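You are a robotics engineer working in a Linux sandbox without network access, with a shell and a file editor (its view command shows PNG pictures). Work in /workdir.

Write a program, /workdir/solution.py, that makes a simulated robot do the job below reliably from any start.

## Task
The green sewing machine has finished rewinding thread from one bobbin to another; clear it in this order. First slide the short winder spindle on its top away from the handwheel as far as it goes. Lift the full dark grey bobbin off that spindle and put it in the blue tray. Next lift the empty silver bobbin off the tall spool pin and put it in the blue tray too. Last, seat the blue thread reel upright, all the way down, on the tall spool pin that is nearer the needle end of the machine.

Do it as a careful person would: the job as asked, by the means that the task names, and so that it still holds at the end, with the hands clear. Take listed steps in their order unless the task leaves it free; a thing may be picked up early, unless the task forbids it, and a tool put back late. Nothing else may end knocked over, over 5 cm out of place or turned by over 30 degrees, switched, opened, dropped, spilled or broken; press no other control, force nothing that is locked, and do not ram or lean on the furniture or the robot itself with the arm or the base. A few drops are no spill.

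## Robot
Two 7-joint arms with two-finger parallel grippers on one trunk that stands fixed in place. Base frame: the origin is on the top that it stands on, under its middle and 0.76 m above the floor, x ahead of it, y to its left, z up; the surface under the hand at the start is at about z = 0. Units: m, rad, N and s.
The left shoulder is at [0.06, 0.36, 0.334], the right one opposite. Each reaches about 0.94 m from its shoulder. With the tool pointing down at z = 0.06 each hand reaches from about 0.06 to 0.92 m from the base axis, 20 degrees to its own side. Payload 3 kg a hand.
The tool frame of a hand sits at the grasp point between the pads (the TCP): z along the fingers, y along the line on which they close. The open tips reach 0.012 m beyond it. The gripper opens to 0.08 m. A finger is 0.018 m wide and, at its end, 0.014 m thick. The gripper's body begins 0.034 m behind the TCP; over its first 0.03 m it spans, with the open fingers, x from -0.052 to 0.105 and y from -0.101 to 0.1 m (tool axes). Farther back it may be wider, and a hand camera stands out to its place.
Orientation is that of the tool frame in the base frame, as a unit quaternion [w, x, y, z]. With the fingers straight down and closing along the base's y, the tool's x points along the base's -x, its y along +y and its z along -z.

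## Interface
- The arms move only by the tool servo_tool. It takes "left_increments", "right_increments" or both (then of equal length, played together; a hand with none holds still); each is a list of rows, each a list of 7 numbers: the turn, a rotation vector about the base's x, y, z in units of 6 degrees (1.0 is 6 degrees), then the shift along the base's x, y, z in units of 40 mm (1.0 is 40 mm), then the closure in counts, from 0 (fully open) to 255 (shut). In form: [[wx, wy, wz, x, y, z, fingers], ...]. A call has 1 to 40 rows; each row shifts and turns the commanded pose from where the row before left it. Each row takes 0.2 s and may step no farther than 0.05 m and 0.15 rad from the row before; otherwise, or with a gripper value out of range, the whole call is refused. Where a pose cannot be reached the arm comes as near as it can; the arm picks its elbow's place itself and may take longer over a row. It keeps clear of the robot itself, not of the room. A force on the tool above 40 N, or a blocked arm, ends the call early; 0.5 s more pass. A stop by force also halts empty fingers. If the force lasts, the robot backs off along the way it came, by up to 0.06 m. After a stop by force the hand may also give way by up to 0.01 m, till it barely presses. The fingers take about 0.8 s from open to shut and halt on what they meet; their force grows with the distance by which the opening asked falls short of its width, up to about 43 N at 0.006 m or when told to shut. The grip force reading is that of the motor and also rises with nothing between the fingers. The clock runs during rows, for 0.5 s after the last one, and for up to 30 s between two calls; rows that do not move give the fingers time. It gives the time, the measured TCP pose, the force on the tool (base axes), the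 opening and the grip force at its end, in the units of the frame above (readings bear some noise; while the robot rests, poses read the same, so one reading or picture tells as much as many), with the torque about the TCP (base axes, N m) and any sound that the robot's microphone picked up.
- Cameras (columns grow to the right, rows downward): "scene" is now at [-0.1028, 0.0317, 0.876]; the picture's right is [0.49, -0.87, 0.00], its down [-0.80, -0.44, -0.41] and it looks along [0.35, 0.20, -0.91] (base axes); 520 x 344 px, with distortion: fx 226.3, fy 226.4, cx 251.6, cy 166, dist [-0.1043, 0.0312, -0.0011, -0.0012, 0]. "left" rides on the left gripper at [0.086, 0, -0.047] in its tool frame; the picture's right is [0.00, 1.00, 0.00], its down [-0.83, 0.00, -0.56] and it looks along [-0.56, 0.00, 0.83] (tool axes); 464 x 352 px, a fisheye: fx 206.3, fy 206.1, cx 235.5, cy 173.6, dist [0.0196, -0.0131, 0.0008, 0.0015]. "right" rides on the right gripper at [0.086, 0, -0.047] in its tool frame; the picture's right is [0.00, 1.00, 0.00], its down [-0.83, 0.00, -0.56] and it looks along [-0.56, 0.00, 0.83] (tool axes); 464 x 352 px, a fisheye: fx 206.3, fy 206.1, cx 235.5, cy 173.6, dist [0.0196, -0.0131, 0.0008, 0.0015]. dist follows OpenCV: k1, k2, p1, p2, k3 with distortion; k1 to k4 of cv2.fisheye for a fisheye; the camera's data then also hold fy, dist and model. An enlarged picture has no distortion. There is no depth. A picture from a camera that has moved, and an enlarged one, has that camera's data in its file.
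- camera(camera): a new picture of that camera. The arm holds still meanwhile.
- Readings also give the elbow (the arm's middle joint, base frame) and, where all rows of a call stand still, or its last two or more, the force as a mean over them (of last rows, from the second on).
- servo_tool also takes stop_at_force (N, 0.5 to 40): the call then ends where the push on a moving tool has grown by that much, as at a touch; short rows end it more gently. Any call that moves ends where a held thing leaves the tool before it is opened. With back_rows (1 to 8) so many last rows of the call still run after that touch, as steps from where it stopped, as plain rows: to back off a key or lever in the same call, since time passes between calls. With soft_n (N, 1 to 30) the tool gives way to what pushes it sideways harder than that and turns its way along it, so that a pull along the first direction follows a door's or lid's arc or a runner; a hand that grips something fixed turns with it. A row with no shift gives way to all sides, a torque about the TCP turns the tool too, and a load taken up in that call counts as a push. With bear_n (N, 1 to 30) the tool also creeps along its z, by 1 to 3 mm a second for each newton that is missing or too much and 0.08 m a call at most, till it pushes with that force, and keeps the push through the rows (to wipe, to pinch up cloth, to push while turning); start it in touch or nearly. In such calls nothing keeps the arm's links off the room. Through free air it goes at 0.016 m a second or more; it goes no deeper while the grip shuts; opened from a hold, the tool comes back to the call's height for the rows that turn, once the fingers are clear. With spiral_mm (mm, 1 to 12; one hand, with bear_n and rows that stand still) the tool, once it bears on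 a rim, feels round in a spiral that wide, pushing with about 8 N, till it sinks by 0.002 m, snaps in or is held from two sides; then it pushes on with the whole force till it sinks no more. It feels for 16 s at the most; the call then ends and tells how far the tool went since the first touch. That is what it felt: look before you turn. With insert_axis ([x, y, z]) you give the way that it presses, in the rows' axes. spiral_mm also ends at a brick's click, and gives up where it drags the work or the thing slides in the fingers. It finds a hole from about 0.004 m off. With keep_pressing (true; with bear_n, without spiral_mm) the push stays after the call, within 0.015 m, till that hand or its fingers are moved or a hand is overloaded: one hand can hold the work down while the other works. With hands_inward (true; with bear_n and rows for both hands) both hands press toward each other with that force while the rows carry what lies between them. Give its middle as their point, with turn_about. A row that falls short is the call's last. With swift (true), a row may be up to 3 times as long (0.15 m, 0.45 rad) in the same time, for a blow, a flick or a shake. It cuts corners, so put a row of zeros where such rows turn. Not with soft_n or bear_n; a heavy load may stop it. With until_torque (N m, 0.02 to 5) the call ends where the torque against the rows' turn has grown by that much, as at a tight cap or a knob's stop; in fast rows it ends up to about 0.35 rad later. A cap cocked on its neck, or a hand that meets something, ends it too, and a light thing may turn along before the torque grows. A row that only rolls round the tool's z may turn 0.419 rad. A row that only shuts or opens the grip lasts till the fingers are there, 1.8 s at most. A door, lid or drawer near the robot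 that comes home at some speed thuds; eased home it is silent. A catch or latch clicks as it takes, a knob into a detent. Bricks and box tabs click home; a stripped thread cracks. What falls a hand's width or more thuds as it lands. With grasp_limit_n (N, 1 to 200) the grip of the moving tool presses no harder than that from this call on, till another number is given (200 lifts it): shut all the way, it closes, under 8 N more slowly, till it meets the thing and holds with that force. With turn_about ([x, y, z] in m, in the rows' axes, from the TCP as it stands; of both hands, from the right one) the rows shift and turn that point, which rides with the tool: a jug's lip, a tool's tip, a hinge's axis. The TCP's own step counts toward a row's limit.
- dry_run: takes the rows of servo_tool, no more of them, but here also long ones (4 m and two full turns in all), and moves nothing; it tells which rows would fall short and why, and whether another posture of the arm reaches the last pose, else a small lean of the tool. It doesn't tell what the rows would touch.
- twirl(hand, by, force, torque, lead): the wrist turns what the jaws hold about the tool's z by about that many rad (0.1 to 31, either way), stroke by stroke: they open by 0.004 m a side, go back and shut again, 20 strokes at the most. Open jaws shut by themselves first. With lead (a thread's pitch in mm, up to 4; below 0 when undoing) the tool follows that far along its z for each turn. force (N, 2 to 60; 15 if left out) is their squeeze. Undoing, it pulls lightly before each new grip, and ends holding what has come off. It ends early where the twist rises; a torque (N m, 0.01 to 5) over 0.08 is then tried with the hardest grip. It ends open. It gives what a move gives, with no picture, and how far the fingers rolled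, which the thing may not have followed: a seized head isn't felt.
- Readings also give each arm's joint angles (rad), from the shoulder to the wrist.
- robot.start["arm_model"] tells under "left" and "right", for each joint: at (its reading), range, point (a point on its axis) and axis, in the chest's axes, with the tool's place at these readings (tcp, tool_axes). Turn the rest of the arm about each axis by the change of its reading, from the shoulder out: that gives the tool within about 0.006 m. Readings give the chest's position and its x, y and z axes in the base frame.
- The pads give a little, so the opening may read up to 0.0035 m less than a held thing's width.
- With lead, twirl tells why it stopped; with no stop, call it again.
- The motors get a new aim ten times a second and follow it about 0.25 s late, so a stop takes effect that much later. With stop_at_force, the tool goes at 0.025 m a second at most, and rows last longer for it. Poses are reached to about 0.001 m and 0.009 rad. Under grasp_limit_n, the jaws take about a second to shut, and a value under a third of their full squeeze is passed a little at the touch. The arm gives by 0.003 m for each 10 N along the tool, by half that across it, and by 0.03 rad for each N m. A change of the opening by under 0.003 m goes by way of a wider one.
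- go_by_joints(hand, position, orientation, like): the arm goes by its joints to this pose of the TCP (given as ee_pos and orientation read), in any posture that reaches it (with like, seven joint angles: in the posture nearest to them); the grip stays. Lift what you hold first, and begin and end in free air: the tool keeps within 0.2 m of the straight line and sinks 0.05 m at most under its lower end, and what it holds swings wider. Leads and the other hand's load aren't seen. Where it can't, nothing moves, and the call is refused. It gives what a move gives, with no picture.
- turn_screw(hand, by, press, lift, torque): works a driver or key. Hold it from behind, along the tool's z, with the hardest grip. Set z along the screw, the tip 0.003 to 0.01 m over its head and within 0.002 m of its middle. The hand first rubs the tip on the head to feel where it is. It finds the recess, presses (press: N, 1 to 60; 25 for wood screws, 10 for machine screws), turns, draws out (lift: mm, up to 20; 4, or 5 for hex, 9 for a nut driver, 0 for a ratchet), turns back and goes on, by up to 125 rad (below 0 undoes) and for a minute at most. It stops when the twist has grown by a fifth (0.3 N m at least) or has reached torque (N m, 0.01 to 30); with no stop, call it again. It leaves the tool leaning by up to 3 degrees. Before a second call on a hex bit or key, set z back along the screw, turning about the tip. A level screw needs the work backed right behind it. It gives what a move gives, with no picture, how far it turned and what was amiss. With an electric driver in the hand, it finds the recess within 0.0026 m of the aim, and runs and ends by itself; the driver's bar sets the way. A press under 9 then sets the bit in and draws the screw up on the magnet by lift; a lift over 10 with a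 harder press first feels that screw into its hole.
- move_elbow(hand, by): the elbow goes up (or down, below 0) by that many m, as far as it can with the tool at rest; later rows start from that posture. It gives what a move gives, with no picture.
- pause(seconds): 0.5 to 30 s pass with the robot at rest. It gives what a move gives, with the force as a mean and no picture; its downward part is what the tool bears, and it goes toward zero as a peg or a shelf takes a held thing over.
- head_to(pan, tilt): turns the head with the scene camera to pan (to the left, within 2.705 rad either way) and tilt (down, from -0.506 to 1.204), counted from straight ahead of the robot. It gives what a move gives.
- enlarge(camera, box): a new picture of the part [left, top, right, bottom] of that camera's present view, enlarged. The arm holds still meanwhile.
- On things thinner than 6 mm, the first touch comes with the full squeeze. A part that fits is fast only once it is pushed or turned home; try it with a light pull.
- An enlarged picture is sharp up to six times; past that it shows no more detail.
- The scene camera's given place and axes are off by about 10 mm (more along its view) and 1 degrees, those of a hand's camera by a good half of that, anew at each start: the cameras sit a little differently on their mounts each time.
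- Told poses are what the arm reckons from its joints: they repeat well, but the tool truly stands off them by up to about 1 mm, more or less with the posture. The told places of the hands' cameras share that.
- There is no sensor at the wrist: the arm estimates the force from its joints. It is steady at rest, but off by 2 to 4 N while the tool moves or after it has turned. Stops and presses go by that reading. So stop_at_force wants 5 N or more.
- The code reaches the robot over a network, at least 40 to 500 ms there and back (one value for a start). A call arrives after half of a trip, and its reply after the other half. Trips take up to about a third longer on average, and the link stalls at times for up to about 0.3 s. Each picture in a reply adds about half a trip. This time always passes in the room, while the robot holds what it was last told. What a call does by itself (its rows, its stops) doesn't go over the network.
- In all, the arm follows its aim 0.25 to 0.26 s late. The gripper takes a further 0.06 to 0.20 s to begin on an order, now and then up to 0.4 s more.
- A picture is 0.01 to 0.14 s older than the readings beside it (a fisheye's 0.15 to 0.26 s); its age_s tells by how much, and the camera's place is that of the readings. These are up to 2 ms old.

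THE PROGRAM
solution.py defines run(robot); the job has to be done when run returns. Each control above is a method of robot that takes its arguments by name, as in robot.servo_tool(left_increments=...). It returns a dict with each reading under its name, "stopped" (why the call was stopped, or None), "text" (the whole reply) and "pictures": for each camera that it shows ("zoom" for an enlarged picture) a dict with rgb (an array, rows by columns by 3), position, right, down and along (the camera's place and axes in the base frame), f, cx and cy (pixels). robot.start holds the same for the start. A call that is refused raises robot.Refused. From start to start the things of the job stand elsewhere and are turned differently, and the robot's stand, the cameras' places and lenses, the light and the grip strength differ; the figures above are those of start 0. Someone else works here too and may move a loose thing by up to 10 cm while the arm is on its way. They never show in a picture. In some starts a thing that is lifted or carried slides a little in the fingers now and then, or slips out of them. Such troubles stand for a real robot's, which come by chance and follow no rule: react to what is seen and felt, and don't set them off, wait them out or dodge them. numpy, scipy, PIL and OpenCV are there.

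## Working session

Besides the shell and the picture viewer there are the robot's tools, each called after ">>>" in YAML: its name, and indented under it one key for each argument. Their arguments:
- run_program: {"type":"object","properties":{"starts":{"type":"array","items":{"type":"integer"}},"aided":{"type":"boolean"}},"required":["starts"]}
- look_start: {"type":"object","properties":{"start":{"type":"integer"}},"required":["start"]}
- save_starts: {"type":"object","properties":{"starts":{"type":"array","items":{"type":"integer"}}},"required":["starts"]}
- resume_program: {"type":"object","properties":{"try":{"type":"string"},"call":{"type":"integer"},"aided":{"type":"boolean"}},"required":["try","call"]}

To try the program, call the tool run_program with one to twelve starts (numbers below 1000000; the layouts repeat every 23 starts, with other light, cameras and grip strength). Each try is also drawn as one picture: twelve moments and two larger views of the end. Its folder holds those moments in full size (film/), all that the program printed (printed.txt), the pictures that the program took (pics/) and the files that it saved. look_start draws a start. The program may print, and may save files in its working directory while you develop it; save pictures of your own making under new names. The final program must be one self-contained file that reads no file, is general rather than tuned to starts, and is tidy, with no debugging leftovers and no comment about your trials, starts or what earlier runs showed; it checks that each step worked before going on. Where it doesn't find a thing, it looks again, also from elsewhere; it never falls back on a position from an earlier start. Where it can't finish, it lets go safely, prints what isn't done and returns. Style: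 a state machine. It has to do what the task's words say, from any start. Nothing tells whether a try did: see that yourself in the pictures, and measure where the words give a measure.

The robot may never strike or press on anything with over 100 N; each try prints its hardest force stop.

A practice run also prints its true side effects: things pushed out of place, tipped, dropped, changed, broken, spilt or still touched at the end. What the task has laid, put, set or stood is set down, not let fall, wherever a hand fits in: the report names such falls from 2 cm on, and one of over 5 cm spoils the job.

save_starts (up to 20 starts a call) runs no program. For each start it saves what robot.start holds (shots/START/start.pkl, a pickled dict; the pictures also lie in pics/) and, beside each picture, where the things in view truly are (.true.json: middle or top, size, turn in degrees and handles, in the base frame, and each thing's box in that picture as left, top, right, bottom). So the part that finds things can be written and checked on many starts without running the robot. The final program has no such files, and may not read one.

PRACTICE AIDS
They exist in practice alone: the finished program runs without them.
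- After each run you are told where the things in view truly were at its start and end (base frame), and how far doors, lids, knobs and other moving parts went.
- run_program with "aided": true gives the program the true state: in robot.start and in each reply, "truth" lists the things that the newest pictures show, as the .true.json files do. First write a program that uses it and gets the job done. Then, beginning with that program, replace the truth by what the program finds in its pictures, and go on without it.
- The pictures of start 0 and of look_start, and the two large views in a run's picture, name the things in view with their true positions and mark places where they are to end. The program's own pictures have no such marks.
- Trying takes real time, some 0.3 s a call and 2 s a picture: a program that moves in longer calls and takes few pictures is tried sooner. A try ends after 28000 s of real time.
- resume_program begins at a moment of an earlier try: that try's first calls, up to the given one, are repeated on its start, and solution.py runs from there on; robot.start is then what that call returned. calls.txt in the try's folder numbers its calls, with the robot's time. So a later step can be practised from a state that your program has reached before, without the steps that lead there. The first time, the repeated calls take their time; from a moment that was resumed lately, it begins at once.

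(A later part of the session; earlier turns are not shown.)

>>> run_program:
  starts: [75,76,77,78,79,80,81,82]

```text
start 75: the program ran to its end; ended at 274 s after 166 calls; force stops 0; side effects: none; picture: runs/050_start75/film.png
truly, at the start (base frame, m): bobbin middle [0.362, 0.129, 0.287], turned 0.0 degrees; blue bobbin tray top [0.23, -0.03, 0.003], turned 85.0 degrees; empty bobbin middle [0.39, 0.302, 0.285], turned 0.0 degrees; thread reel middle [0.191, 0.078, 0.028], turned 143.0 degrees; green sewing machine left spool pin top [0.39, 0.302, 0.279], turned -90.0 degrees; green sewing machine handwheel middle [0.37, 0.087, 0.218], turned to -0.0 degrees (shut 0.0, open 360.0); green sewing machine carry grip middle [0.368, 0.238, 0.28], turned to -0.0 degrees (shut 0.0, open 90.0); green sewing machine stitch length slider middle [0.314, 0.179, 0.223], slid to 0.022 (shut 0.0, open 0.033); green sewing machine tension dial middle [0.315, 0.333, 0.228], turned to 60.0 degrees (shut 0.0, open 180.0)
truly, at the end (base frame, m): green sewing machine bobbin winder middle [0.362, 0.14, 0.278], slid to 0.0 (shut 0.0, open 0.011); bobbin middle [0.246, -0.051, 0.01], turned 132.0 degrees; blue bobbin tray top [0.23, -0.03, 0.003], turned 85.0 degrees; empty bobbin middle [0.229, -0.012, 0.01], turned -26.0 degrees; thread reel middle [0.39, 0.302, 0.307], turned -107.0 degrees; green sewing machine left spool pin top [0.39, 0.302, 0.279], turned -90.0 degrees; lid middle [0.565, 0.59, 0.069], turned -90.0 degrees; green sewing machine presser foot lever middle [0.433, 0.392, 0.151], turned to 69.8 degrees (shut 0.0, open 70.0); thread cone middle [0.485, 0.62, 0.048], turned 0.0 degrees; button jar middle [0.565, 0.59, 0.037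], turned -90.0 degrees; green sewing machine tension dial middle [0.316, 0.333, 0.228], turned to 60.0 degrees (shut 0.0, open 180.0); green sewing machine carry grip middle [0.368, 0.238, 0.28], turned to -0.0 degrees (shut 0.0, open 90.0); thread reel middle [0.545, 0.71, 0.028], turned 0.0 degrees
truly, parts that move: green sewing machine handwheel turns from 0 (shut) to 360 (open) degrees: -0 at the start, -0 to -0 on the way, 0 at the end; green sewing machine carry grip turns from 0 (shut) to 90 (open) degrees: -0 at the start, -0 to -0 on the way, -0 at the end; green sewing machine stitch length slider slides from 0 (shut) to 33 (open) mm: 22 at the start, 22 to 22 on the way, 22 at the end; green sewing machine tension dial turns from 0 (shut) to 180 (open) degrees: 60 at the start, 60 to 60 on the way, 60 at the end; green sewing machine stitch dial turns from 0 (shut) to 250 (open) degrees: 0 at the start, 0 to 0 on the way, 0 at the end; green sewing machine presser foot slides from 0 (shut) to 7 (open) mm: 7 at the start, 7 to 7 on the way, 7 at the end; green sewing machine reverse lever slides from 0 (shut) to 12 (open) mm: -0 at the start, -0 to -0 on the way, -0 at the end; green sewing machine bobbin cover slides from 0 (shut) to 27 (open) mm: 0 at the start, 0 to 0 on the way, 0 at the end
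lift_bobbin: the full bobbin is no longer between the fingers

start 76: the program ran to its end; ended at 197 s after 133 calls; force stops 0; side effects: none; picture: runs/050_start76/film.png
truly, at the start (base frame, m): bobbin middle [0.362, 0.229, 0.287], turned 0.0 degrees; blue bobbin tray top [0.23, 0.07, 0.003], turned 85.0 degrees; empty bobbin middle [0.39, 0.402, 0.285], turned 0.0 degrees; thread reel middle [0.203, 0.194, 0.028], turned -51.0 degrees; green sewing machine left spool pin top [0.39, 0.402, 0.279], turned -90.0 degrees; green sewing machine carry grip middle [0.368, 0.338, 0.28], turned to -0.0 degrees (shut 0.0, open 90.0); green sewing machine tension dial middle [0.315, 0.433, 0.228], turned to 60.0 degrees (shut 0.0, open 180.0); green sewing machine handwheel middle [0.37, 0.187, 0.218], turned to -0.0 degrees (shut 0.0, open 360.0); green sewing machine stitch length slider middle [0.314, 0.279, 0.223], slid to 0.022 (shut 0.0, open 0.033); green sewing machine presser foot lever middle [0.433, 0.492, 0.151], turned to 70.0 degrees (shut 0.0, open 70.0); green sewing machine middle [0.367, 0.386, 0.172], turned -90.0 degrees; green sewing machine presser foot middle [0.36, 0.494, 0.111], slid to 0.007 (shut 0.0, open 0.007); green sewing machine plug middle [0.578, 0.02, 0.1], turned -90.0 degrees
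truly, at the end (base frame, m): bobbin middle [0.247, 0.052, 0.01], turned 63.0 degrees; blue bobbin tray top [0.23, 0.07, 0.003], turned 85.0 degrees; empty bobbin middle [0.232, 0.088, 0.01], turned 9.0 degrees; thread reel middle [0.39, 0.402, 0.307], turned 48.0 degrees; green sewing machine left spool pin top [0.39, 0.402, 0.279], turned -90.0 degrees; green sewing machine presser foot lever middle [0.433, 0.492, 0.151], turned to 69.9 degrees (shut 0.0, open 70.0); green sewing machine carry grip middle [0.368, 0.338, 0.28], turned to -0.0 degrees (shut 0.0, open 90.0); green sewing machine tension dial middle [0.315, 0.433, 0.228], turned to 60.0 degrees (shut 0.0, open 180.0); lid middle [0.565, 0.69, 0.069], turned -90.0 degrees; green sewing machine presser foot middle [0.36, 0.494, 0.111], slid to 0.007 (shut 0.0, open 0.007); button jar middle [0.565, 0.69, 0.037], turned -90.0 degrees; thread cone middle [0.485, 0.72, 0.048], turned 0.0 degrees; green sewing machine winder shaft middle [0.362, 0.24, 0.283], turned to -12.6 degrees (shut 0.0, open 360.0); green sewing machine middle [0.367, 0.386, 0.172], turned -90.0 degrees
truly, parts that move: green sewing machine carry grip turns from 0 (shut) to 90 (open) degrees: -0 at the start, -0 to -0 on the way, -0 at the end; green sewing machine tension dial turns from 0 (shut) to 180 (open) degrees: 60 at the start, 60 to 60 on the way, 60 at the end; green sewing machine handwheel turns from 0 (shut) to 360 (open) degrees: -0 at the start, -0 to -0 on the way, -0 at the end; green sewing machine stitch length slider slides from 0 (shut) to 33 (open) mm: 22 at the start, 22 to 22 on the way, 22 at the end; green sewing machine presser foot lever turns from 0 (shut) to 70 (open) degrees: 70 at the start, 69.9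 to 70 on the way, 69.9 at the end; green sewing machine presser foot slides from 0 (shut) to 7 (open) mm: 7 at the start, 7 to 7 on the way, 7 at the end; green sewing machine stitch dial turns from 0 (shut) to 250 (open) degrees: 0 at the start, 0 to 0 on the way, 0 at the end; green sewing machine reverse lever slides from 0 (shut) to 12 (open) mm: -0 at the start, -0 to -0 on the way, -0 at the end

start 77: the program ran to its end; ended at 332 s after 180 calls; force stops 0; side effects: none; picture: runs/050_start77/film.png
truly, at the start (base frame, m): green sewing machine bobbin winder middle [0.362, 0.129, 0.278], slid to 0.011 (shut 0.0, open 0.011); bobbin middle [0.362, 0.129, 0.287], turned 0.0 degrees; blue bobbin tray top [0.23, -0.03, 0.003], turned 85.0 degrees; empty bobbin middle [0.39, 0.302, 0.285], turned 0.0 degrees; thread reel middle [0.086, 0.093, 0.028], turned -35.0 degrees; green sewing machine left spool pin top [0.39, 0.302, 0.279], turned -90.0 degrees; green sewing machine carry grip middle [0.368, 0.238, 0.28], turned to -0.0 degrees (shut 0.0, open 90.0); green sewing machine handwheel middle [0.37, 0.087, 0.218], turned to -0.0 degrees (shut 0.0, open 360.0); green sewing machine stitch length slider middle [0.314, 0.179, 0.223], slid to 0.022 (shut 0.0, open 0.033); green sewing machine tension dial middle [0.315, 0.333, 0.228], turned to 60.0 degrees (shut 0.0, open 180.0); green sewing machine presser foot lever middle [0.433, 0.392, 0.151], turned to 70.0 degrees (shut 0.0, open 70.0); green sewing machine stitch dial middle [0.31, 0.174, 0.135], turned to 0.0 degrees (shut 0.0, open 250.0); green sewing machine presser foot middle [0.36, 0.394, 0.111], slid to 0.007 (shut 0.0, open 0.007)
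truly, at the end (base frame, m): green sewing machine bobbin winder middle [0.362, 0.14, 0.278], slid to -0.0 (shut 0.0, open 0.011); bobbin middle [0.246, -0.05, 0.01], turned 87.0 degrees; blue bobbin tray top [0.23, -0.03, 0.003], turned 85.0 degrees; empty bobbin middle [0.23, -0.015, 0.01], turned 156.0 degrees; thread reel middle [0.39, 0.302, 0.307], turned -77.0 degrees; green sewing machine left spool pin top [0.39, 0.302, 0.279], turned -90.0 degrees; lid middle [0.565, 0.59, 0.069], turned -90.0 degrees; green sewing machine presser foot lever middle [0.433, 0.392, 0.151], turned to 69.9 degrees (shut 0.0, open 70.0); thread cone middle [0.485, 0.62, 0.048], turned 0.0 degrees; button jar middle [0.565, 0.59, 0.037], turned -90.0 degrees; green sewing machine tension dial middle [0.315, 0.333, 0.228], turned to 60.0 degrees (shut 0.0, open 180.0); green sewing machine carry grip middle [0.368, 0.238, 0.28], turned to -0.0 degrees (shut 0.0, open 90.0); thread reel middle [0.545, 0.71, 0.028], turned 0.0 degrees
truly, parts that move: green sewing machine bobbin winder slides from 0 (shut) to 11 (open) mm: 11 at the start, -0 to 11 on the way, -0 at the end; green sewing machine carry grip turns from 0 (shut) to 90 (open) degrees: -0 at the start, -0 to -0 on the way, -0 at the end; green sewing machine handwheel turns from 0 (shut) to 360 (open) degrees: -0 at the start, -0 to -0 on the way, -0 at the end; green sewing machine stitch length slider slides from 0 (shut) to 33 (open) mm: 22 at the start, 22 to 22 on the way, 22 at the end; green sewing machine tension dial turns from 0 (shut) to 180 (open) degrees: 60 at the start, 60 to 60 on the way, 60 at the end; green sewing machine presser foot lever turns from 0 (shut) to 70 (open) degrees: 70 at the start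, 69.9 to 70 on the way, 69.9 at the end; green sewing machine stitch dial turns from 0 (shut) to 250 (open) degrees: 0 at the start, 0 to 0 on the way, 0 at the end; green sewing machine presser foot slides from 0 (shut) to 7 (open) mm: 7 at the start, 7 to 7 on the way, 7 at the end

start 78: the program ran to its end; ended at 270 s after 134 calls; force stops 0; side effects: none; picture: runs/050_start78/film.png
truly, at the start (base frame, m): bobbin middle [0.362, 0.279, 0.287], turned 0.0 degrees; blue bobbin tray top [0.23, 0.12, 0.003], turned 85.0 degrees; empty bobbin middle [0.39, 0.452, 0.285], turned 0.0 degrees; thread reel middle [0.044, 0.129, 0.028], turned -27.0 degrees; green sewing machine left spool pin top [0.39, 0.452, 0.279], turned -90.0 degrees; green sewing machine carry grip middle [0.368, 0.388, 0.28], turned to -0.0 degrees (shut 0.0, open 90.0); green sewing machine tension dial middle [0.315, 0.483, 0.228], turned to 60.0 degrees (shut 0.0, open 180.0); green sewing machine handwheel middle [0.37, 0.237, 0.218], turned to -0.0 degrees (shut 0.0, open 360.0); green sewing machine stitch length slider middle [0.314, 0.329, 0.223], slid to 0.022 (shut 0.0, open 0.033); green sewing machine presser foot lever middle [0.433, 0.542, 0.151], turned to 70.0 degrees (shut 0.0, open 70.0); green sewing machine plug middle [0.578, 0.07, 0.1], turned -90.0 degrees; iron plug middle [0.578, -0.07, 0.1], turned -90.0 degrees; green sewing machine middle [0.367, 0.436, 0.172], turned -90.0 degrees
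truly, at the end (base frame, m): bobbin middle [0.247, 0.101, 0.01], turned 108.0 degrees; blue bobbin tray top [0.23, 0.12, 0.003], turned 85.0 degrees; empty bobbin middle [0.229, 0.136, 0.01], turned -3.0 degrees; thread reel middle [0.389, 0.452, 0.307], turned -68.0 degrees; green sewing machine left spool pin top [0.39, 0.452, 0.279], turned -90.0 degrees; green sewing machine carry grip middle [0.368, 0.388, 0.28], turned to -0.0 degrees (shut 0.0, open 90.0); green sewing machine presser foot lever middle [0.433, 0.542, 0.151], turned to 69.7 degrees (shut 0.0, open 70.0); green sewing machine tension dial middle [0.315, 0.483, 0.228], turned to 60.0 degrees (shut 0.0, open 180.0); green sewing machine needle bar middle [0.347, 0.54, 0.131], slid to 0.0006 (shut 0.0, open 0.028); green sewing machine presser foot middle [0.36, 0.544, 0.111], slid to 0.007 (shut 0.0, open 0.007); lid middle [0.565, 0.74, 0.069], turned -90.0 degrees; green sewing machine middle [0.367, 0.436, 0.172], turned -90.0 degrees; green sewing machine feed dog middle [0.352, 0.542, 0.074], slid to -0.0 (shut -0.003, open 0.003)
truly, parts that move: green sewing machine carry grip turns from 0 (shut) to 90 (open) degrees: -0 at the start, -0 to -0 on the way, -0 at the end; green sewing machine tension dial turns from 0 (shut) to 180 (open) degrees: 60 at the start, 60 to 60 on the way, 60 at the end; green sewing machine handwheel turns from 0 (shut) to 360 (open) degrees: -0 at the start, -0 to -0 on the way, 0 at the end; green sewing machine stitch length slider slides from 0 (shut) to 33 (open) mm: 22 at the start, 22 to 22 on the way, 22 at the end; green sewing machine presser foot lever turns from 0 (shut) to 70 (open) degrees: 70 at the start, 69.7 to 70 on the way, 69.7 at the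 end; green sewing machine stitch dial turns from 0 (shut) to 250 (open) degrees: 0 at the start, 0 to 0 on the way, 0 at the end; green sewing machine reverse lever slides from 0 (shut) to 12 (open) mm: -0 at the start, -0 to -0 on the way, -0 at the end; green sewing machine bobbin winder slides from 0 (shut) to 11 (open) mm: 11 at the start, -0 to 11 on the way, -0 at the end

start 79: the program ran to its end; ended at 279 s after 167 calls; force stops 0; side effects: none; picture: runs/050_start79/film.png
truly, at the start (base frame, m): bobbin middle [0.362, 0.129, 0.287], turned 0.0 degrees; blue bobbin tray top [0.23, -0.03, 0.003], turned 85.0 degrees; empty bobbin middle [0.39, 0.302, 0.285], turned 0.0 degrees; thread reel middle [0.251, 0.105, 0.028], turned 34.0 degrees; green sewing machine left spool pin top [0.39, 0.302, 0.279], turned -90.0 degrees; green sewing machine carry grip middle [0.368, 0.238, 0.28], turned to -0.0 degrees (shut 0.0, open 90.0); green sewing machine tension dial middle [0.315, 0.333, 0.228], turned to 60.0 degrees (shut 0.0, open 180.0); green sewing machine handwheel middle [0.37, 0.087, 0.218], turned to -0.0 degrees (shut 0.0, open 360.0); green sewing machine presser foot lever middle [0.433, 0.392, 0.151], turned to 70.0 degrees (shut 0.0, open 70.0); green sewing machine stitch length slider middle [0.314, 0.179, 0.223], slid to 0.022 (shut 0.0, open 0.033); green sewing machine middle [0.367, 0.286, 0.172], turned -90.0 degrees
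truly, at the end (base frame, m): bobbin middle [0.252, -0.051, 0.01], turned 62.0 degrees; blue bobbin tray top [0.23, -0.03, 0.003], turned 85.0 degrees; empty bobbin middle [0.231, -0.014, 0.01], turned -24.0 degrees; thread reel middle [0.389, 0.302, 0.307], turned -135.0 degrees; green sewing machine left spool pin top [0.39, 0.302, 0.279], turned -90.0 degrees; lid middle [0.565, 0.59, 0.069], turned -90.0 degrees; green sewing machine presser foot lever middle [0.433, 0.392, 0.151], turned to 69.8 degrees (shut 0.0, open 70.0); thread cone middle [0.485, 0.62, 0.048], turned 0.0 degrees; button jar middle [0.565, 0.59, 0.037], turned -90.0 degrees; green sewing machine tension dial middle [0.315, 0.333, 0.228], turned to 60.0 degrees (shut 0.0, open 180.0); green sewing machine needle bar middle [0.347, 0.39, 0.131], slid to 0.0006 (shut 0.0, open 0.028); green sewing machine carry grip middle [0.368, 0.238, 0.28], turned to -0.0 degrees (shut 0.0, open 90.0); thread reel middle [0.545, 0.71, 0.028], turned 0.0 degrees
truly, parts that move: green sewing machine carry grip turns from 0 (shut) to 90 (open) degrees: -0 at the start, -0 to -0 on the way, -0 at the end; green sewing machine tension dial turns from 0 (shut) to 180 (open) degrees: 60 at the start, 60 to 60 on the way, 60 at the end; green sewing machine handwheel turns from 0 (shut) to 360 (open) degrees: -0 at the start, -0 to -0 on the way, -0 at the end; green sewing machine presser foot lever turns from 0 (shut) to 70 (open) degrees: 70 at the start, 69.8 to 70 on the way, 69.8 at the end; green sewing machine stitch length slider slides from 0 (shut) to 33 (open) mm: 22 at the start, 22 to 22 on the way, 22 at the end; green sewing machine stitch dial turns from 0 (shut) to 250 (open) degrees: 0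 at the start, 0 to 0 on the way, 0 at the end; green sewing machine presser foot slides from 0 (shut) to 7 (open) mm: 7 at the start, 7 to 7 on the way, 7 at the end; green sewing machine reverse lever slides from 0 (shut) to 12 (open) mm: -0 at the start, -0 to -0 on the way, -0 at the end

start 80: the program ran to its end; ended at 255 s after 134 calls; force stops 0; side effects: none; picture: runs/050_start80/film.png
truly, at the start (base frame, m): bobbin middle [0.312, 0.229, 0.287], turned 0.0 degrees; blue bobbin tray top [0.18, 0.07, 0.003], turned 85.0 degrees; empty bobbin middle [0.34, 0.402, 0.285], turned 0.0 degrees; thread reel middle [0.039, 0.188, 0.028], turned 106.0 degrees; green sewing machine left spool pin top [0.34, 0.402, 0.279], turned -90.0 degrees; green sewing machine carry grip middle [0.318, 0.338, 0.28], turned to -0.0 degrees (shut 0.0, open 90.0); green sewing machine handwheel middle [0.32, 0.187, 0.218], turned to -0.0 degrees (shut 0.0, open 360.0); green sewing machine tension dial middle [0.265, 0.433, 0.228], turned to 60.0 degrees (shut 0.0, open 180.0)
truly, at the end (base frame, m): bobbin middle [0.197, 0.05, 0.01], turned 92.0 degrees; blue bobbin tray top [0.18, 0.07, 0.003], turned 85.0 degrees; empty bobbin middle [0.181, 0.085, 0.01], turned -24.0 degrees; thread reel middle [0.34, 0.403, 0.307], turned 167.0 degrees; green sewing machine left spool pin top [0.34, 0.402, 0.279], turned -90.0 degrees; green sewing machine presser foot lever middle [0.383, 0.492, 0.151], turned to 69.8 degrees (shut 0.0, open 70.0); green sewing machine carry grip middle [0.318, 0.338, 0.28], turned to -0.0 degrees (shut 0.0, open 90.0); lid middle [0.515, 0.69, 0.069], turned -90.0 degrees; green sewing machine tension dial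 middle [0.265, 0.433, 0.228], turned to 60.0 degrees (shut 0.0, open 180.0); button jar middle [0.515, 0.69, 0.037], turned -90.0 degrees; green sewing machine presser foot middle [0.31, 0.494, 0.111], slid to 0.007 (shut 0.0, open 0.007)
truly, parts that move: green sewing machine carry grip turns from 0 (shut) to 90 (open) degrees: -0 at the start, -0 to -0 on the way, -0 at the end; green sewing machine handwheel turns from 0 (shut) to 360 (open) degrees: -0 at the start, -0 to -0 on the way, -0 at the end; green sewing machine tension dial turns from 0 (shut) to 180 (open) degrees: 60 at the start, 60 to 60 on the way, 60 at the end; green sewing machine presser foot lever turns from 0 (shut) to 70 (open) degrees: 70 at the start, 69.8 to 70 on the way, 69.8 at the end; green sewing machine stitch length slider slides from 0 (shut) to 33 (open) mm: 22 at the start, 22 to 22 on the way, 22 at the end; green sewing machine stitch dial turns from 0 (shut) to 250 (open) degrees: 0 at the start, 0 to 0 on the way, 0 at the end; green sewing machine reverse lever slides from 0 (shut) to 12 (open) mm: -0 at the start, -0 to -0 on the way, -0 at the end; green sewing machine bobbin winder slides from 0 (shut) to 11 (open) mm: 11 at the start, 0 to 11 on the way, 0 at the end

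start 81: the program ran to its end; ended at 210 s after 135 calls; force stops 0; side effects: none; picture: runs/050_start81/film.png
truly, at the start (base frame, m): bobbin middle [0.362, 0.179, 0.287], turned 0.0 degrees; blue bobbin tray top [0.23, 0.02, 0.003], turned 85.0 degrees; empty bobbin middle [0.39, 0.352, 0.285], turned 0.0 degrees; thread reel middle [0.112, 0.205, 0.028], turned 21.0 degrees; green sewing machine left spool pin top [0.39, 0.352, 0.279], turned -90.0 degrees; green sewing machine carry grip middle [0.368, 0.288, 0.28], turned to -0.0 degrees (shut 0.0, open 90.0); green sewing machine handwheel middle [0.37, 0.137, 0.218], turned to -0.0 degrees (shut 0.0, open 360.0); green sewing machine tension dial middle [0.315, 0.383, 0.228], turned to 60.0 degrees (shut 0.0, open 180.0); green sewing machine stitch length slider middle [0.314, 0.229, 0.223], slid to 0.022 (shut 0.0, open 0.033)
truly, at the end (base frame, m): bobbin middle [0.247, 0.002, 0.01], turned 85.0 degrees; blue bobbin tray top [0.23, 0.02, 0.003], turned 85.0 degrees; empty bobbin middle [0.226, 0.037, 0.01], turned -163.0 degrees; thread reel middle [0.39, 0.352, 0.307], turned 92.0 degrees; green sewing machine left spool pin top [0.39, 0.352, 0.279], turned -90.0 degrees; green sewing machine presser foot lever middle [0.433, 0.442, 0.151], turned to 69.9 degrees (shut 0.0, open 70.0); lid middle [0.565, 0.64, 0.069], turned -90.0 degrees; green sewing machine tension dial middle [0.315, 0.383, 0.228], turned to 60.0 degrees (shut 0.0, open 180.0); green sewing machine carry grip middle [0.368, 0.288, 0.28], turned to -0.0 degrees (shut 0.0, open 90.0); thread cone middle [0.485, 0.67, 0.048], turned 0.0 degrees; button jar middle [0.565, 0.64, 0.037], turned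 -90.0 degrees; green sewing machine presser foot middle [0.36, 0.444, 0.111], slid to 0.007 (shut 0.0, open 0.007)
truly, parts that move: green sewing machine carry grip turns from 0 (shut) to 90 (open) degrees: -0 at the start, -0 to -0 on the way, -0 at the end; green sewing machine handwheel turns from 0 (shut) to 360 (open) degrees: -0 at the start, -0 to -0 on the way, 0 at the end; green sewing machine tension dial turns from 0 (shut) to 180 (open) degrees: 60 at the start, 60 to 60 on the way, 60 at the end; green sewing machine stitch length slider slides from 0 (shut) to 33 (open) mm: 22 at the start, 22 to 22 on the way, 22 at the end; green sewing machine presser foot lever turns from 0 (shut) to 70 (open) degrees: 70 at the start, 69.9 to 70 on the way, 69.9 at the end; green sewing machine presser foot slides from 0 (shut) to 7 (open) mm: 7 at the start, 7 to 7 on the way, 7 at the end; green sewing machine stitch dial turns from 0 (shut) to 250 (open) degrees: 0 at the start, 0 to 0 on the way, 0 at the end; green sewing machine reverse lever slides from 0 (shut) to 12 (open) mm: -0 at the start, -0 to -0 on the way, -0 at the end

start 82: the program ran to its end; ended at 205 s after 136 calls; force stops 0; side effects: none; picture: runs/050_start82/film.png
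truly, at the start (base frame, m): bobbin middle [0.362, 0.179, 0.287], turned 0.0 degrees; blue bobbin tray top [0.23, 0.02, 0.003], turned 85.0 degrees; empty bobbin middle [0.39, 0.352, 0.285], turned 0.0 degrees; thread reel middle [0.108, 0.072, 0.028], turned 113.0 degrees; green sewing machine left spool pin top [0.39, 0.352, 0.279], turned -90.0 degrees; green sewing machine handwheel middle [0.37, 0.137, 0.218], turned to -0.0 degrees (shut 0.0, open 360.0); green sewing machine carry grip middle [0.368, 0.288, 0.28], turned to -0.0 degrees (shut 0.0, open 90.0); green sewing machine stitch length slider middle [0.314, 0.229, 0.223], slid to 0.022 (shut 0.0, open 0.033); green sewing machine tension dial middle [0.315, 0.383, 0.228], turned to 60.0 degrees (shut 0.0, open 180.0)
truly, at the end (base frame, m): bobbin middle [0.251, 0.0, 0.01], turned 63.0 degrees; blue bobbin tray top [0.23, 0.019, 0.003], turned 85.0 degrees; empty bobbin middle [0.233, 0.035, 0.01], turned 12.0 degrees; thread reel middle [0.389, 0.352, 0.307], turned 118.0 degrees; green sewing machine left spool pin top [0.39, 0.352, 0.279], turned -90.0 degrees; green sewing machine presser foot lever middle [0.433, 0.442, 0.151], turned to 69.8 degrees (shut 0.0, open 70.0); lid middle [0.565, 0.64, 0.069], turned -90.0 degrees; green sewing machine tension dial middle [0.316, 0.383, 0.228], turned to 60.0 degrees (shut 0.0, open 180.0); green sewing machine carry grip middle [0.368, 0.288, 0.28], turned to -0.0 degrees (shut 0.0, open 90.0); green sewing machine needle bar middle [0.347, 0.44, 0.131], slid to 0.0005 (shut 0.0, open 0.028); thread cone middle [0.485, 0.67, 0.048], turned 0.0 degrees; button jar middle [0.565, 0.64, 0.037], turned -90.0 degrees; green sewing machine presser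 foot middle [0.36, 0.444, 0.111], slid to 0.007 (shut 0.0, open 0.007)
truly, parts that move: green sewing machine handwheel turns from 0 (shut) to 360 (open) degrees: -0 at the start, -0 to -0 on the way, -0 at the end; green sewing machine carry grip turns from 0 (shut) to 90 (open) degrees: -0 at the start, -0 to -0 on the way, -0 at the end; green sewing machine stitch length slider slides from 0 (shut) to 33 (open) mm: 22 at the start, 22 to 22 on the way, 22 at the end; green sewing machine tension dial turns from 0 (shut) to 180 (open) degrees: 60 at the start, 60 to 60 on the way, 60 at the end; green sewing machine presser foot slides from 0 (shut) to 7 (open) mm: 7 at the start, 7 to 7 on the way, 7 at the end; green sewing machine stitch dial turns from 0 (shut) to 250 (open) degrees: 0 at the start, 0 to 0 on the way, 0 at the end; green sewing machine reverse lever slides from 0 (shut) to 12 (open) mm: -0 at the start, -0 to -0 on the way, -0 at the end; green sewing machine bobbin cover slides from 0 (shut) to 27 (open) mm: 0 at the start, 0 to 0 on the way, 0 at the end
```

```bash
cd /workdir && cp -r src dev/src_v7 && python3 dev/lg.py '050*' | grep -v "find_reel None\|since the first touch" | cut -c1-210; grep -B6 "no longer between" runs/050_start75/log.txt | cut -c1-200; grep -h "stopped touch" runs/050_start79/log.txt runs/050_start82/log.txt | cut -c1-120
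```

```text
== 050_start75 survey@0/0 slide@32/25 regroup@66/43 survey@70/46 take@82/56 stow@110/70 take@139/89 stow@167/104 take@196/124 seat@235/143 press@266/159 withdraw@269/164
   low: mount_error=0.93 deck=0.83 tray=0.98 reel=0.87 bobbin=0.49 felt=0.88 held_reel=0.89 reel_height_on_pin=0.83
    servo_tool t 60.4 at [0.3621, 0.1551, 0.2984] F [0.2, 1.5, 1.9] w 0.0045 stopped stopped in row 5 (left hand): the held thing left the tool; the commanded pose is now the measured one {}
    p12 find_bobbin None [0.29]
    ## lift_bobbin: the full bobbin is no longer between the fingers
    DIRECT [ 0.2461 -0.0492  0.02  ] yaw -5 room 0.020
    DIRECT joints off [ 0.01 -0.01 -0.02  0.01  0.01 -0.   -0.01]
    DIRECT [ 0.23   -0.0113  0.02  ] yaw -25 room 0.013
    DIRECT joints off [-0.   -0.    0.    0.   -0.01 -0.    0.  ]
== 050_start76 survey@0/0 slide@24/21 stow@50/37 take@79/58 stow@104/73 take@131/93 seat@163/111 press@191/127 withdraw@195/132
   low: mount_error=0.83 deck=0.86 tray=0.99 reel=0.86 bobbin=0.65 felt=0.91 held_reel=0.98 reel_height_on_pin=1
    DIRECT [0.2467 0.052  0.02  ] yaw -5 room 0.021
    DIRECT joints off [ 0.05 -0.01 -0.05 -0.    0.02  0.01 -0.02]
    DIRECT [0.2314 0.0882 0.02  ] yaw -25 room 0.014
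    DIRECT joints off [-0.  0.  0. -0. -0. -0.  0.]
== 050_start77 survey@0/0 slide@34/25 stow@64/41 take@93/59 stow@120/73 take@154/93 move@232/129 take@256/139 seat@290/157 press@323/173 withdraw@327/178
   low: mount_error=0.88 deck=0.79 tray=0.98 reel=0.82 bobbin=0.69 felt=0.88 held_reel=0.96 reel_height_on_pin=1
    DIRECT [ 0.2459 -0.0498  0.02  ] yaw -4 room 0.021
    DIRECT joints off [-0.   -0.    0.    0.01  0.01 -0.01 -0.01]
    DIRECT [ 0.2294 -0.0143  0.02  ] yaw 156 room 0.016
    DIRECT joints off [-0.02 -0.    0.02  0.    0.   -0.   -0.01]
    [215.2] approach right [0.0687 0.0423 0.034 ] yaw 52 lean 58.196536932692425 room 0.009 [0.89 0.58 0
    [244.9] approach right [ 0.34  -0.02   0.034] yaw -50 lean 58.196536932692425 room 0.015 [0.42 0.33 
    DIRECT joints off [-0.01  0.    0.01 -0.   -0.01  0.    0.  ]
== 050_start78 survey@0/0 slide@35/24 stow@70/40 take@102/58 stow@132/72 take@164/91 seat@206/110 press@260/128 withdraw@265/133
   low: mount_error=0.88 deck=0.77 tray=0.88 reel=0.87 bobbin=0.69 felt=0.88 held_reel=0.98 reel_height_on_pin=0.94
    DIRECT [0.2439 0.1014 0.02  ] yaw -5 room 0.021
    DIRECT joints off [ 0.05 -0.01 -0.04 -0.    0.02  0.01 -0.02]
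    DIRECT [0.2296 0.1362 0.02  ] yaw -25 room 0.014
    DIRECT joints off [-0.   -0.   -0.   -0.   -0.   -0.   -0.01]
== 050_start79 survey@0/0 slide@28/25 stow@56/41 take@84/60 stow@108/74 take@136/94 move@180/114 take@207/125 seat@237/144 press@270/160 withdraw@274/165
   low: mount_error=0.81 deck=0.74 tray=0.97 reel=0.77 bobbin=0.66 felt=0.88 held_reel=0.96 reel_height_on_pin=0.81
    DIRECT [ 0.2471 -0.0492  0.02  ] yaw -4 room 0.021
    DIRECT joints off [ 0.    0.01 -0.   -0.01 -0.    0.01 -0.  ]
    DIRECT [ 0.2323 -0.0141  0.02  ] yaw -24 room 0.014
    DIRECT joints off [-0.    0.    0.   -0.01 -0.01  0.01  0.  ]
    [164.9] approach right [0.2529 0.1038 0.044 ] yaw -180 lean 61.6220759000152 room 0.024 [ 0.86  0.46
    [196.0] approach right [ 0.34  -0.02   0.044] yaw -50 lean 61.6220759000152 room 0.025 [0.14 0.35 0.
    DIRECT joints off [-0.  0.  0.  0. -0. -0. -0.]
== 050_start80 survey@0/0 slide@38/24 stow@72/40 take@106/59 stow@135/73 take@169/93 seat@210/111 press@246/128 withdraw@251/133
   low: mount_error=0.84 deck=0.83 tray=0.99 reel=0.82 bobbin=0.62 felt=0.91 held_reel=0.96 reel_height_on_pin=0.88
    DIRECT [0.1961 0.0499 0.02  ] yaw -4 room 0.021
    DIRECT joints off [-0.    0.    0.   -0.   -0.01  0.    0.01]
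    DIRECT [0.1809 0.085  0.02  ] yaw -25 room 0.014
    DIRECT joints off [-0.    0.01  0.   -0.01 -0.01  0.01  0.  ]
== 050_start81 survey@0/0 slide@31/26 stow@58/42 take@86/61 stow@109/75 take@139/94 seat@175/113 press@203/129 withdraw@207/134
   low: mount_error=0.9 deck=0.81 tray=0.95 reel=0.58 bobbin=0.69 felt=0.88 held_reel=0.98 reel_height_on_pin=0.96
    DIRECT [0.2468 0.0022 0.02  ] yaw -5 room 0.021
    DIRECT joints off [-0.    0.    0.   -0.   -0.01  0.    0.  ]
    DIRECT [0.2255 0.0374 0.02  ] yaw 165 room 0.020
    DIRECT joints off [-0.01 -0.01  0.01  0.    0.01  0.    0.  ]
== 050_start82 survey@0/0 slide@30/25 stow@56/41 take@82/60 stow@107/75 take@132/95 seat@166/114 press@199/131 withdraw@202/135
   low: mount_error=0.79 deck=0.75 tray=0.99 reel=0.81 bobbin=0.66 felt=0.91 held_reel=0.97 reel_height_on_pin=0.9
    DIRECT [0.2469 0.0008 0.02  ] yaw -5 room 0.021
    DIRECT joints off [-0. -0.  0.  0. -0. -0. -0.]
    DIRECT [0.2326 0.0349 0.02  ] yaw -24 room 0.014
    DIRECT joints off [-0.01 -0.    0.   -0.    0.    0.    0.  ]
    p11 find_felt -> [0.3956 0.179  0.279 ] [0.88] 0.1s
    servo_tool t 60.4 at [0.3621, 0.1551, 0.2984] F [0.2, 1.5, 1.9] w 0.0045 stopped stopped in row 5 (left hand): the held thing left the tool; the commanded pose is now the measured one {}
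    p12 find_bobbin -> None [0.29] 0.6s
    p12 find_felt -> [0.396  0.1789 0.279 ] [0.88] 0.1s
## done: slide the winder spindle to its stop
[60.4] call 42 lift_bobbin w0.0045/0.08
## lift_bobbin: the full bobbin is no longer between the fingers
    servo_tool t 51.3 at [0.3624, 0.1448, 0.2982] F [0.6, -0.7, -1.8] w 0.0185 stopped touch {'heard': 'click'}
    servo_tool t 75.1 at [0.248, -0.0502, 0.0208] F [1.1, -0.9, 2.2] w 0.0185 stopped touch {}
    servo_tool t 125.9 at [0.232, -0.0141, 0.0193] F [-0.2, -0.1, -0.7] w 0.0199 stopped touch {}
    servo_tool t 202.8 at [0.3401, -0.0193, 0.0439] F [2.4, -0.9, -0.6] w 0.0276 stopped touch {}
    servo_tool t 256.1 at [0.391, 0.303, 0.3773] F [0.1, -1.5, 0.7] w 0.0287 stopped touch {}
    servo_tool t 51.3 at [0.3625, 0.1941, 0.299] F [-2.3, -0.3, -0.4] w 0.0187 stopped touch {'heard': 'click'}
    servo_tool t 73.4 at [0.2468, 0.0004, 0.0207] F [-1.0, -1.7, -0.8] w 0.0187 stopped touch {}
    servo_tool t 123.0 at [0.233, 0.0348, 0.0215] F [0.9, -0.7, 0.2] w 0.0195 stopped touch {}
    servo_tool t 184.7 at [0.3909, 0.3524, 0.3761] F [0.2, 0.3, 1.3] w 0.0273 stopped touch {}
    servo_tool t 195.9 at [0.3898, 0.3518, 0.3123] F [0.3, 0.2, 0.6] w 0.0273 stopped touch {}
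```

```bash
cd /workdir && sed -n '/slide_winder w/,/regroup/p' runs/050_start75/log.txt | cut -c1-200; grep -h -A5 "slide_winder w" runs/04[679]*/log.txt runs/050*/log.txt | grep "servo_tool" | cut -c1-130 | awk '{print $5,$6,$7,$9,$10,$11,$13,$15,$16,$17}' | head -24; grep "0.58" runs/050_start81/log.txt | cut -c1-150
```

```text
[32.2] call 25 slide_winder w0.0298/0.08
  [39.4] approach left [0.3625 0.1344 0.298 ] yaw -90 lean 40.0 room 0.036 [ 0.3  -0.27  0.53  2.22 -0.34  1.67 -0.73]
    p9 find_bobbin -> [0.3624 0.1295 0.281 ] [0.94] 0.8s
    p10 find_bobbin -> [0.3621 0.1299 0.281 ] [0.85] 0.8s
    servo_tool t 57.6 at [0.3618, 0.1471, 0.2983] F [0.6, -5.3, -0.2] w 0.0186 stopped None {'heard': 'click'}
    p11 find_bobbin -> [0.3622 0.1468 0.281 ] [0.49] 0.6s
    p11 find_felt -> [0.3956 0.179  0.279 ] [0.88] 0.1s
    servo_tool t 60.4 at [0.3621, 0.1551, 0.2984] F [0.2, 1.5, 1.9] w 0.0045 stopped stopped in row 5 (left hand): the held thing left the tool; the commanded pose is now the measured one {}
    p12 find_bobbin -> None [0.29] 0.6s
    p12 find_felt -> [0.396  0.1789 0.279 ] [0.88] 0.1s
## done: slide the winder spindle to its stop
[60.4] call 42 lift_bobbin w0.0045/0.08
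## lift_bobbin: the full bobbin is no longer between the fingers
[65.5] call 43 regroup w0.0/0.08
[0.3116, 0.2408, 0.2976] [2.1, -1.4, 0.8] 0.02 touch {'heard': 'click'}
[0.3624, 0.1894, 0.2977] [0.7, 0.4, -1.2] 0.0198 touch {'heard': 'click'}
[0.3621, 0.141, 0.2977] [0.5, 2.3, 1.5] 0.0192 touch {'heard': 'click'}
[0.362, 0.1901, 0.2978] [0.0, 0.8, 0.3] 0.02 touch {'heard': 'click'}
[0.3614, 0.1447, 0.2979] [0.8, -1.0, 0.3] 0.0185 touch {'heard': 'click'}
[0.3118, 0.2416, 0.2981] [0.7, -0.9, -2.7] 0.0198 touch {'heard': 'click'}
[0.3618, 0.1914, 0.298] [1.2, 0.6, -1.4] 0.0198 touch {'heard': 'click'}
[0.362, 0.1398, 0.298] [-1.0, -1.1, -0.9] 0.0199 touch {'heard': 'click'}
[0.3619, 0.19, 0.2982] [0.2, -1.2, -1.0] 0.02 touch {'heard': 'click'}
[0.362, 0.1451, 0.2976] [-0.1, -0.8, 0.7] 0.0186 touch {'heard': 'click'}
[0.3623, 0.1407, 0.2977] [-1.1, -2.2, -0.1] 0.0201 touch {'heard': 'click'}
[0.3623, 0.2951, 0.2978] [-1.8, -1.1, -0.1] 0.0187 touch {'heard': 'click'}
[0.3118, 0.2399, 0.2984] [1.6, -1.3, -1.7] 0.0201 touch {'heard': 'click'}
[0.3618, 0.1471, 0.2983] [0.6, -5.3, -0.2] 0.0186 None {'heard': 'click'}
[0.3621, 0.2415, 0.2981] [1.0, -1.8, -0.6] 0.0198 touch {'heard': 'click'}
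[0.3622, 0.1401, 0.2988] [0.2, -0.5, -1.9] 0.0199 touch {'heard': 'click'}
[0.3616, 0.291, 0.2975] [1.7, -0.8, -0.4] 0.0199 touch {'heard': 'click'}
[0.3624, 0.1448, 0.2982] [0.6, -0.7, -1.8] 0.0185 touch {'heard': 'click'}
[0.3114, 0.2398, 0.2981] [1.2, 1.5, 0.1] 0.0198 touch {'heard': 'click'}
[0.3626, 0.1917, 0.2988] [-1.7, -0.8, 0.0] 0.0198 touch {'heard': 'click'}
[0.3625, 0.1941, 0.299] [-2.3, -0.3, -0.4] 0.0187 touch {'heard': 'click'}
    p12 find_reel -> [0.378  0.1175 0.028 ] [0. 0. 1.] [0.58, 0.31, 0.42] 1.9s
```

```bash
cd /workdir && ls src dev && grep -n "GRIP_N" src/*.py && wc -l src/*.py
```

```text
dev:
_lib.py
aid.py
both_stray.py
c1.py
c2.pkl
c2.py
c3.py
c4.py
c5.py
c6.py
c7.py
c8.py
c9.py
cover.py
creep.py
creep2.py
creep3.py
d1.py
direct.py
drop1.py
drop2.py
drop3.py
drop4.py
ds.py
e1.py
e2.py
e3.py
e4.py
e5.py
edge0.pkl
edge1.pkl
emu.py
errors.pkl
errors2.pkl
force_across.py
harm.pkl
kin.py
layouts.json
lg.py
lib.py
meas.py
mk.sh
mont.py
nocal.py
noreel.py
o0
o1
off.py
onlyreel.py
p1.out
p1.py
p2.py
p3.py
probe.py
probe2.py
probe3.py
probe4.py
probe_rec.pkl
short.py
sph.py
spot.py
src_v1
src_v2
src_v3
src_v4
src_v5
src_v6
src_v7
src_v7pre
stub.py
t1.py
t2.py
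t3.py
t4.py
t5.py
t6.py
t7.py
t8.py
t_dir.py
t_edge.py
t_edge2.py
t_harm.py
t_harm2.py
t_held.py
t_lying.py
t_lying2.py
t_lying3.py
t_moved.py
t_plan.py
t_roll.py
t_speed.py
t_spots.py
t_stray.py
t_strip.py
t_tray.py
t_tray2.py
t_tray3.py
t_up.py
t_w.py
t_when.py
t_win.py
t_win2.py
truth.py
v1.py
v2.py
v3.py
v4.py
v5.py
win.pkl

src:
a_head.py
b_plan.py
c_robot.py
d1_fit.py
d2_see.py
e_job.py
src/a_head.py:59:FIRM_GRIP_N = 35
src/a_head.py:60:LIGHT_GRIP_N = 12
src/c_robot.py:224:    def grip(self, radius, force=FIRM_GRIP_N):
src/e_job.py:330:        if arm.position[2] < foot[2] + BOBBIN_GRIP_Z + 0.005 and arm.grip(BOBBIN_RADIUS, LIGHT_GRIP_N):
  120 src/a_head.py
  309 src/b_plan.py
  267 src/c_robot.py
  148 src/d1_fit.py
  232 src/d2_see.py
  666 src/e_job.py
 1742 total
```

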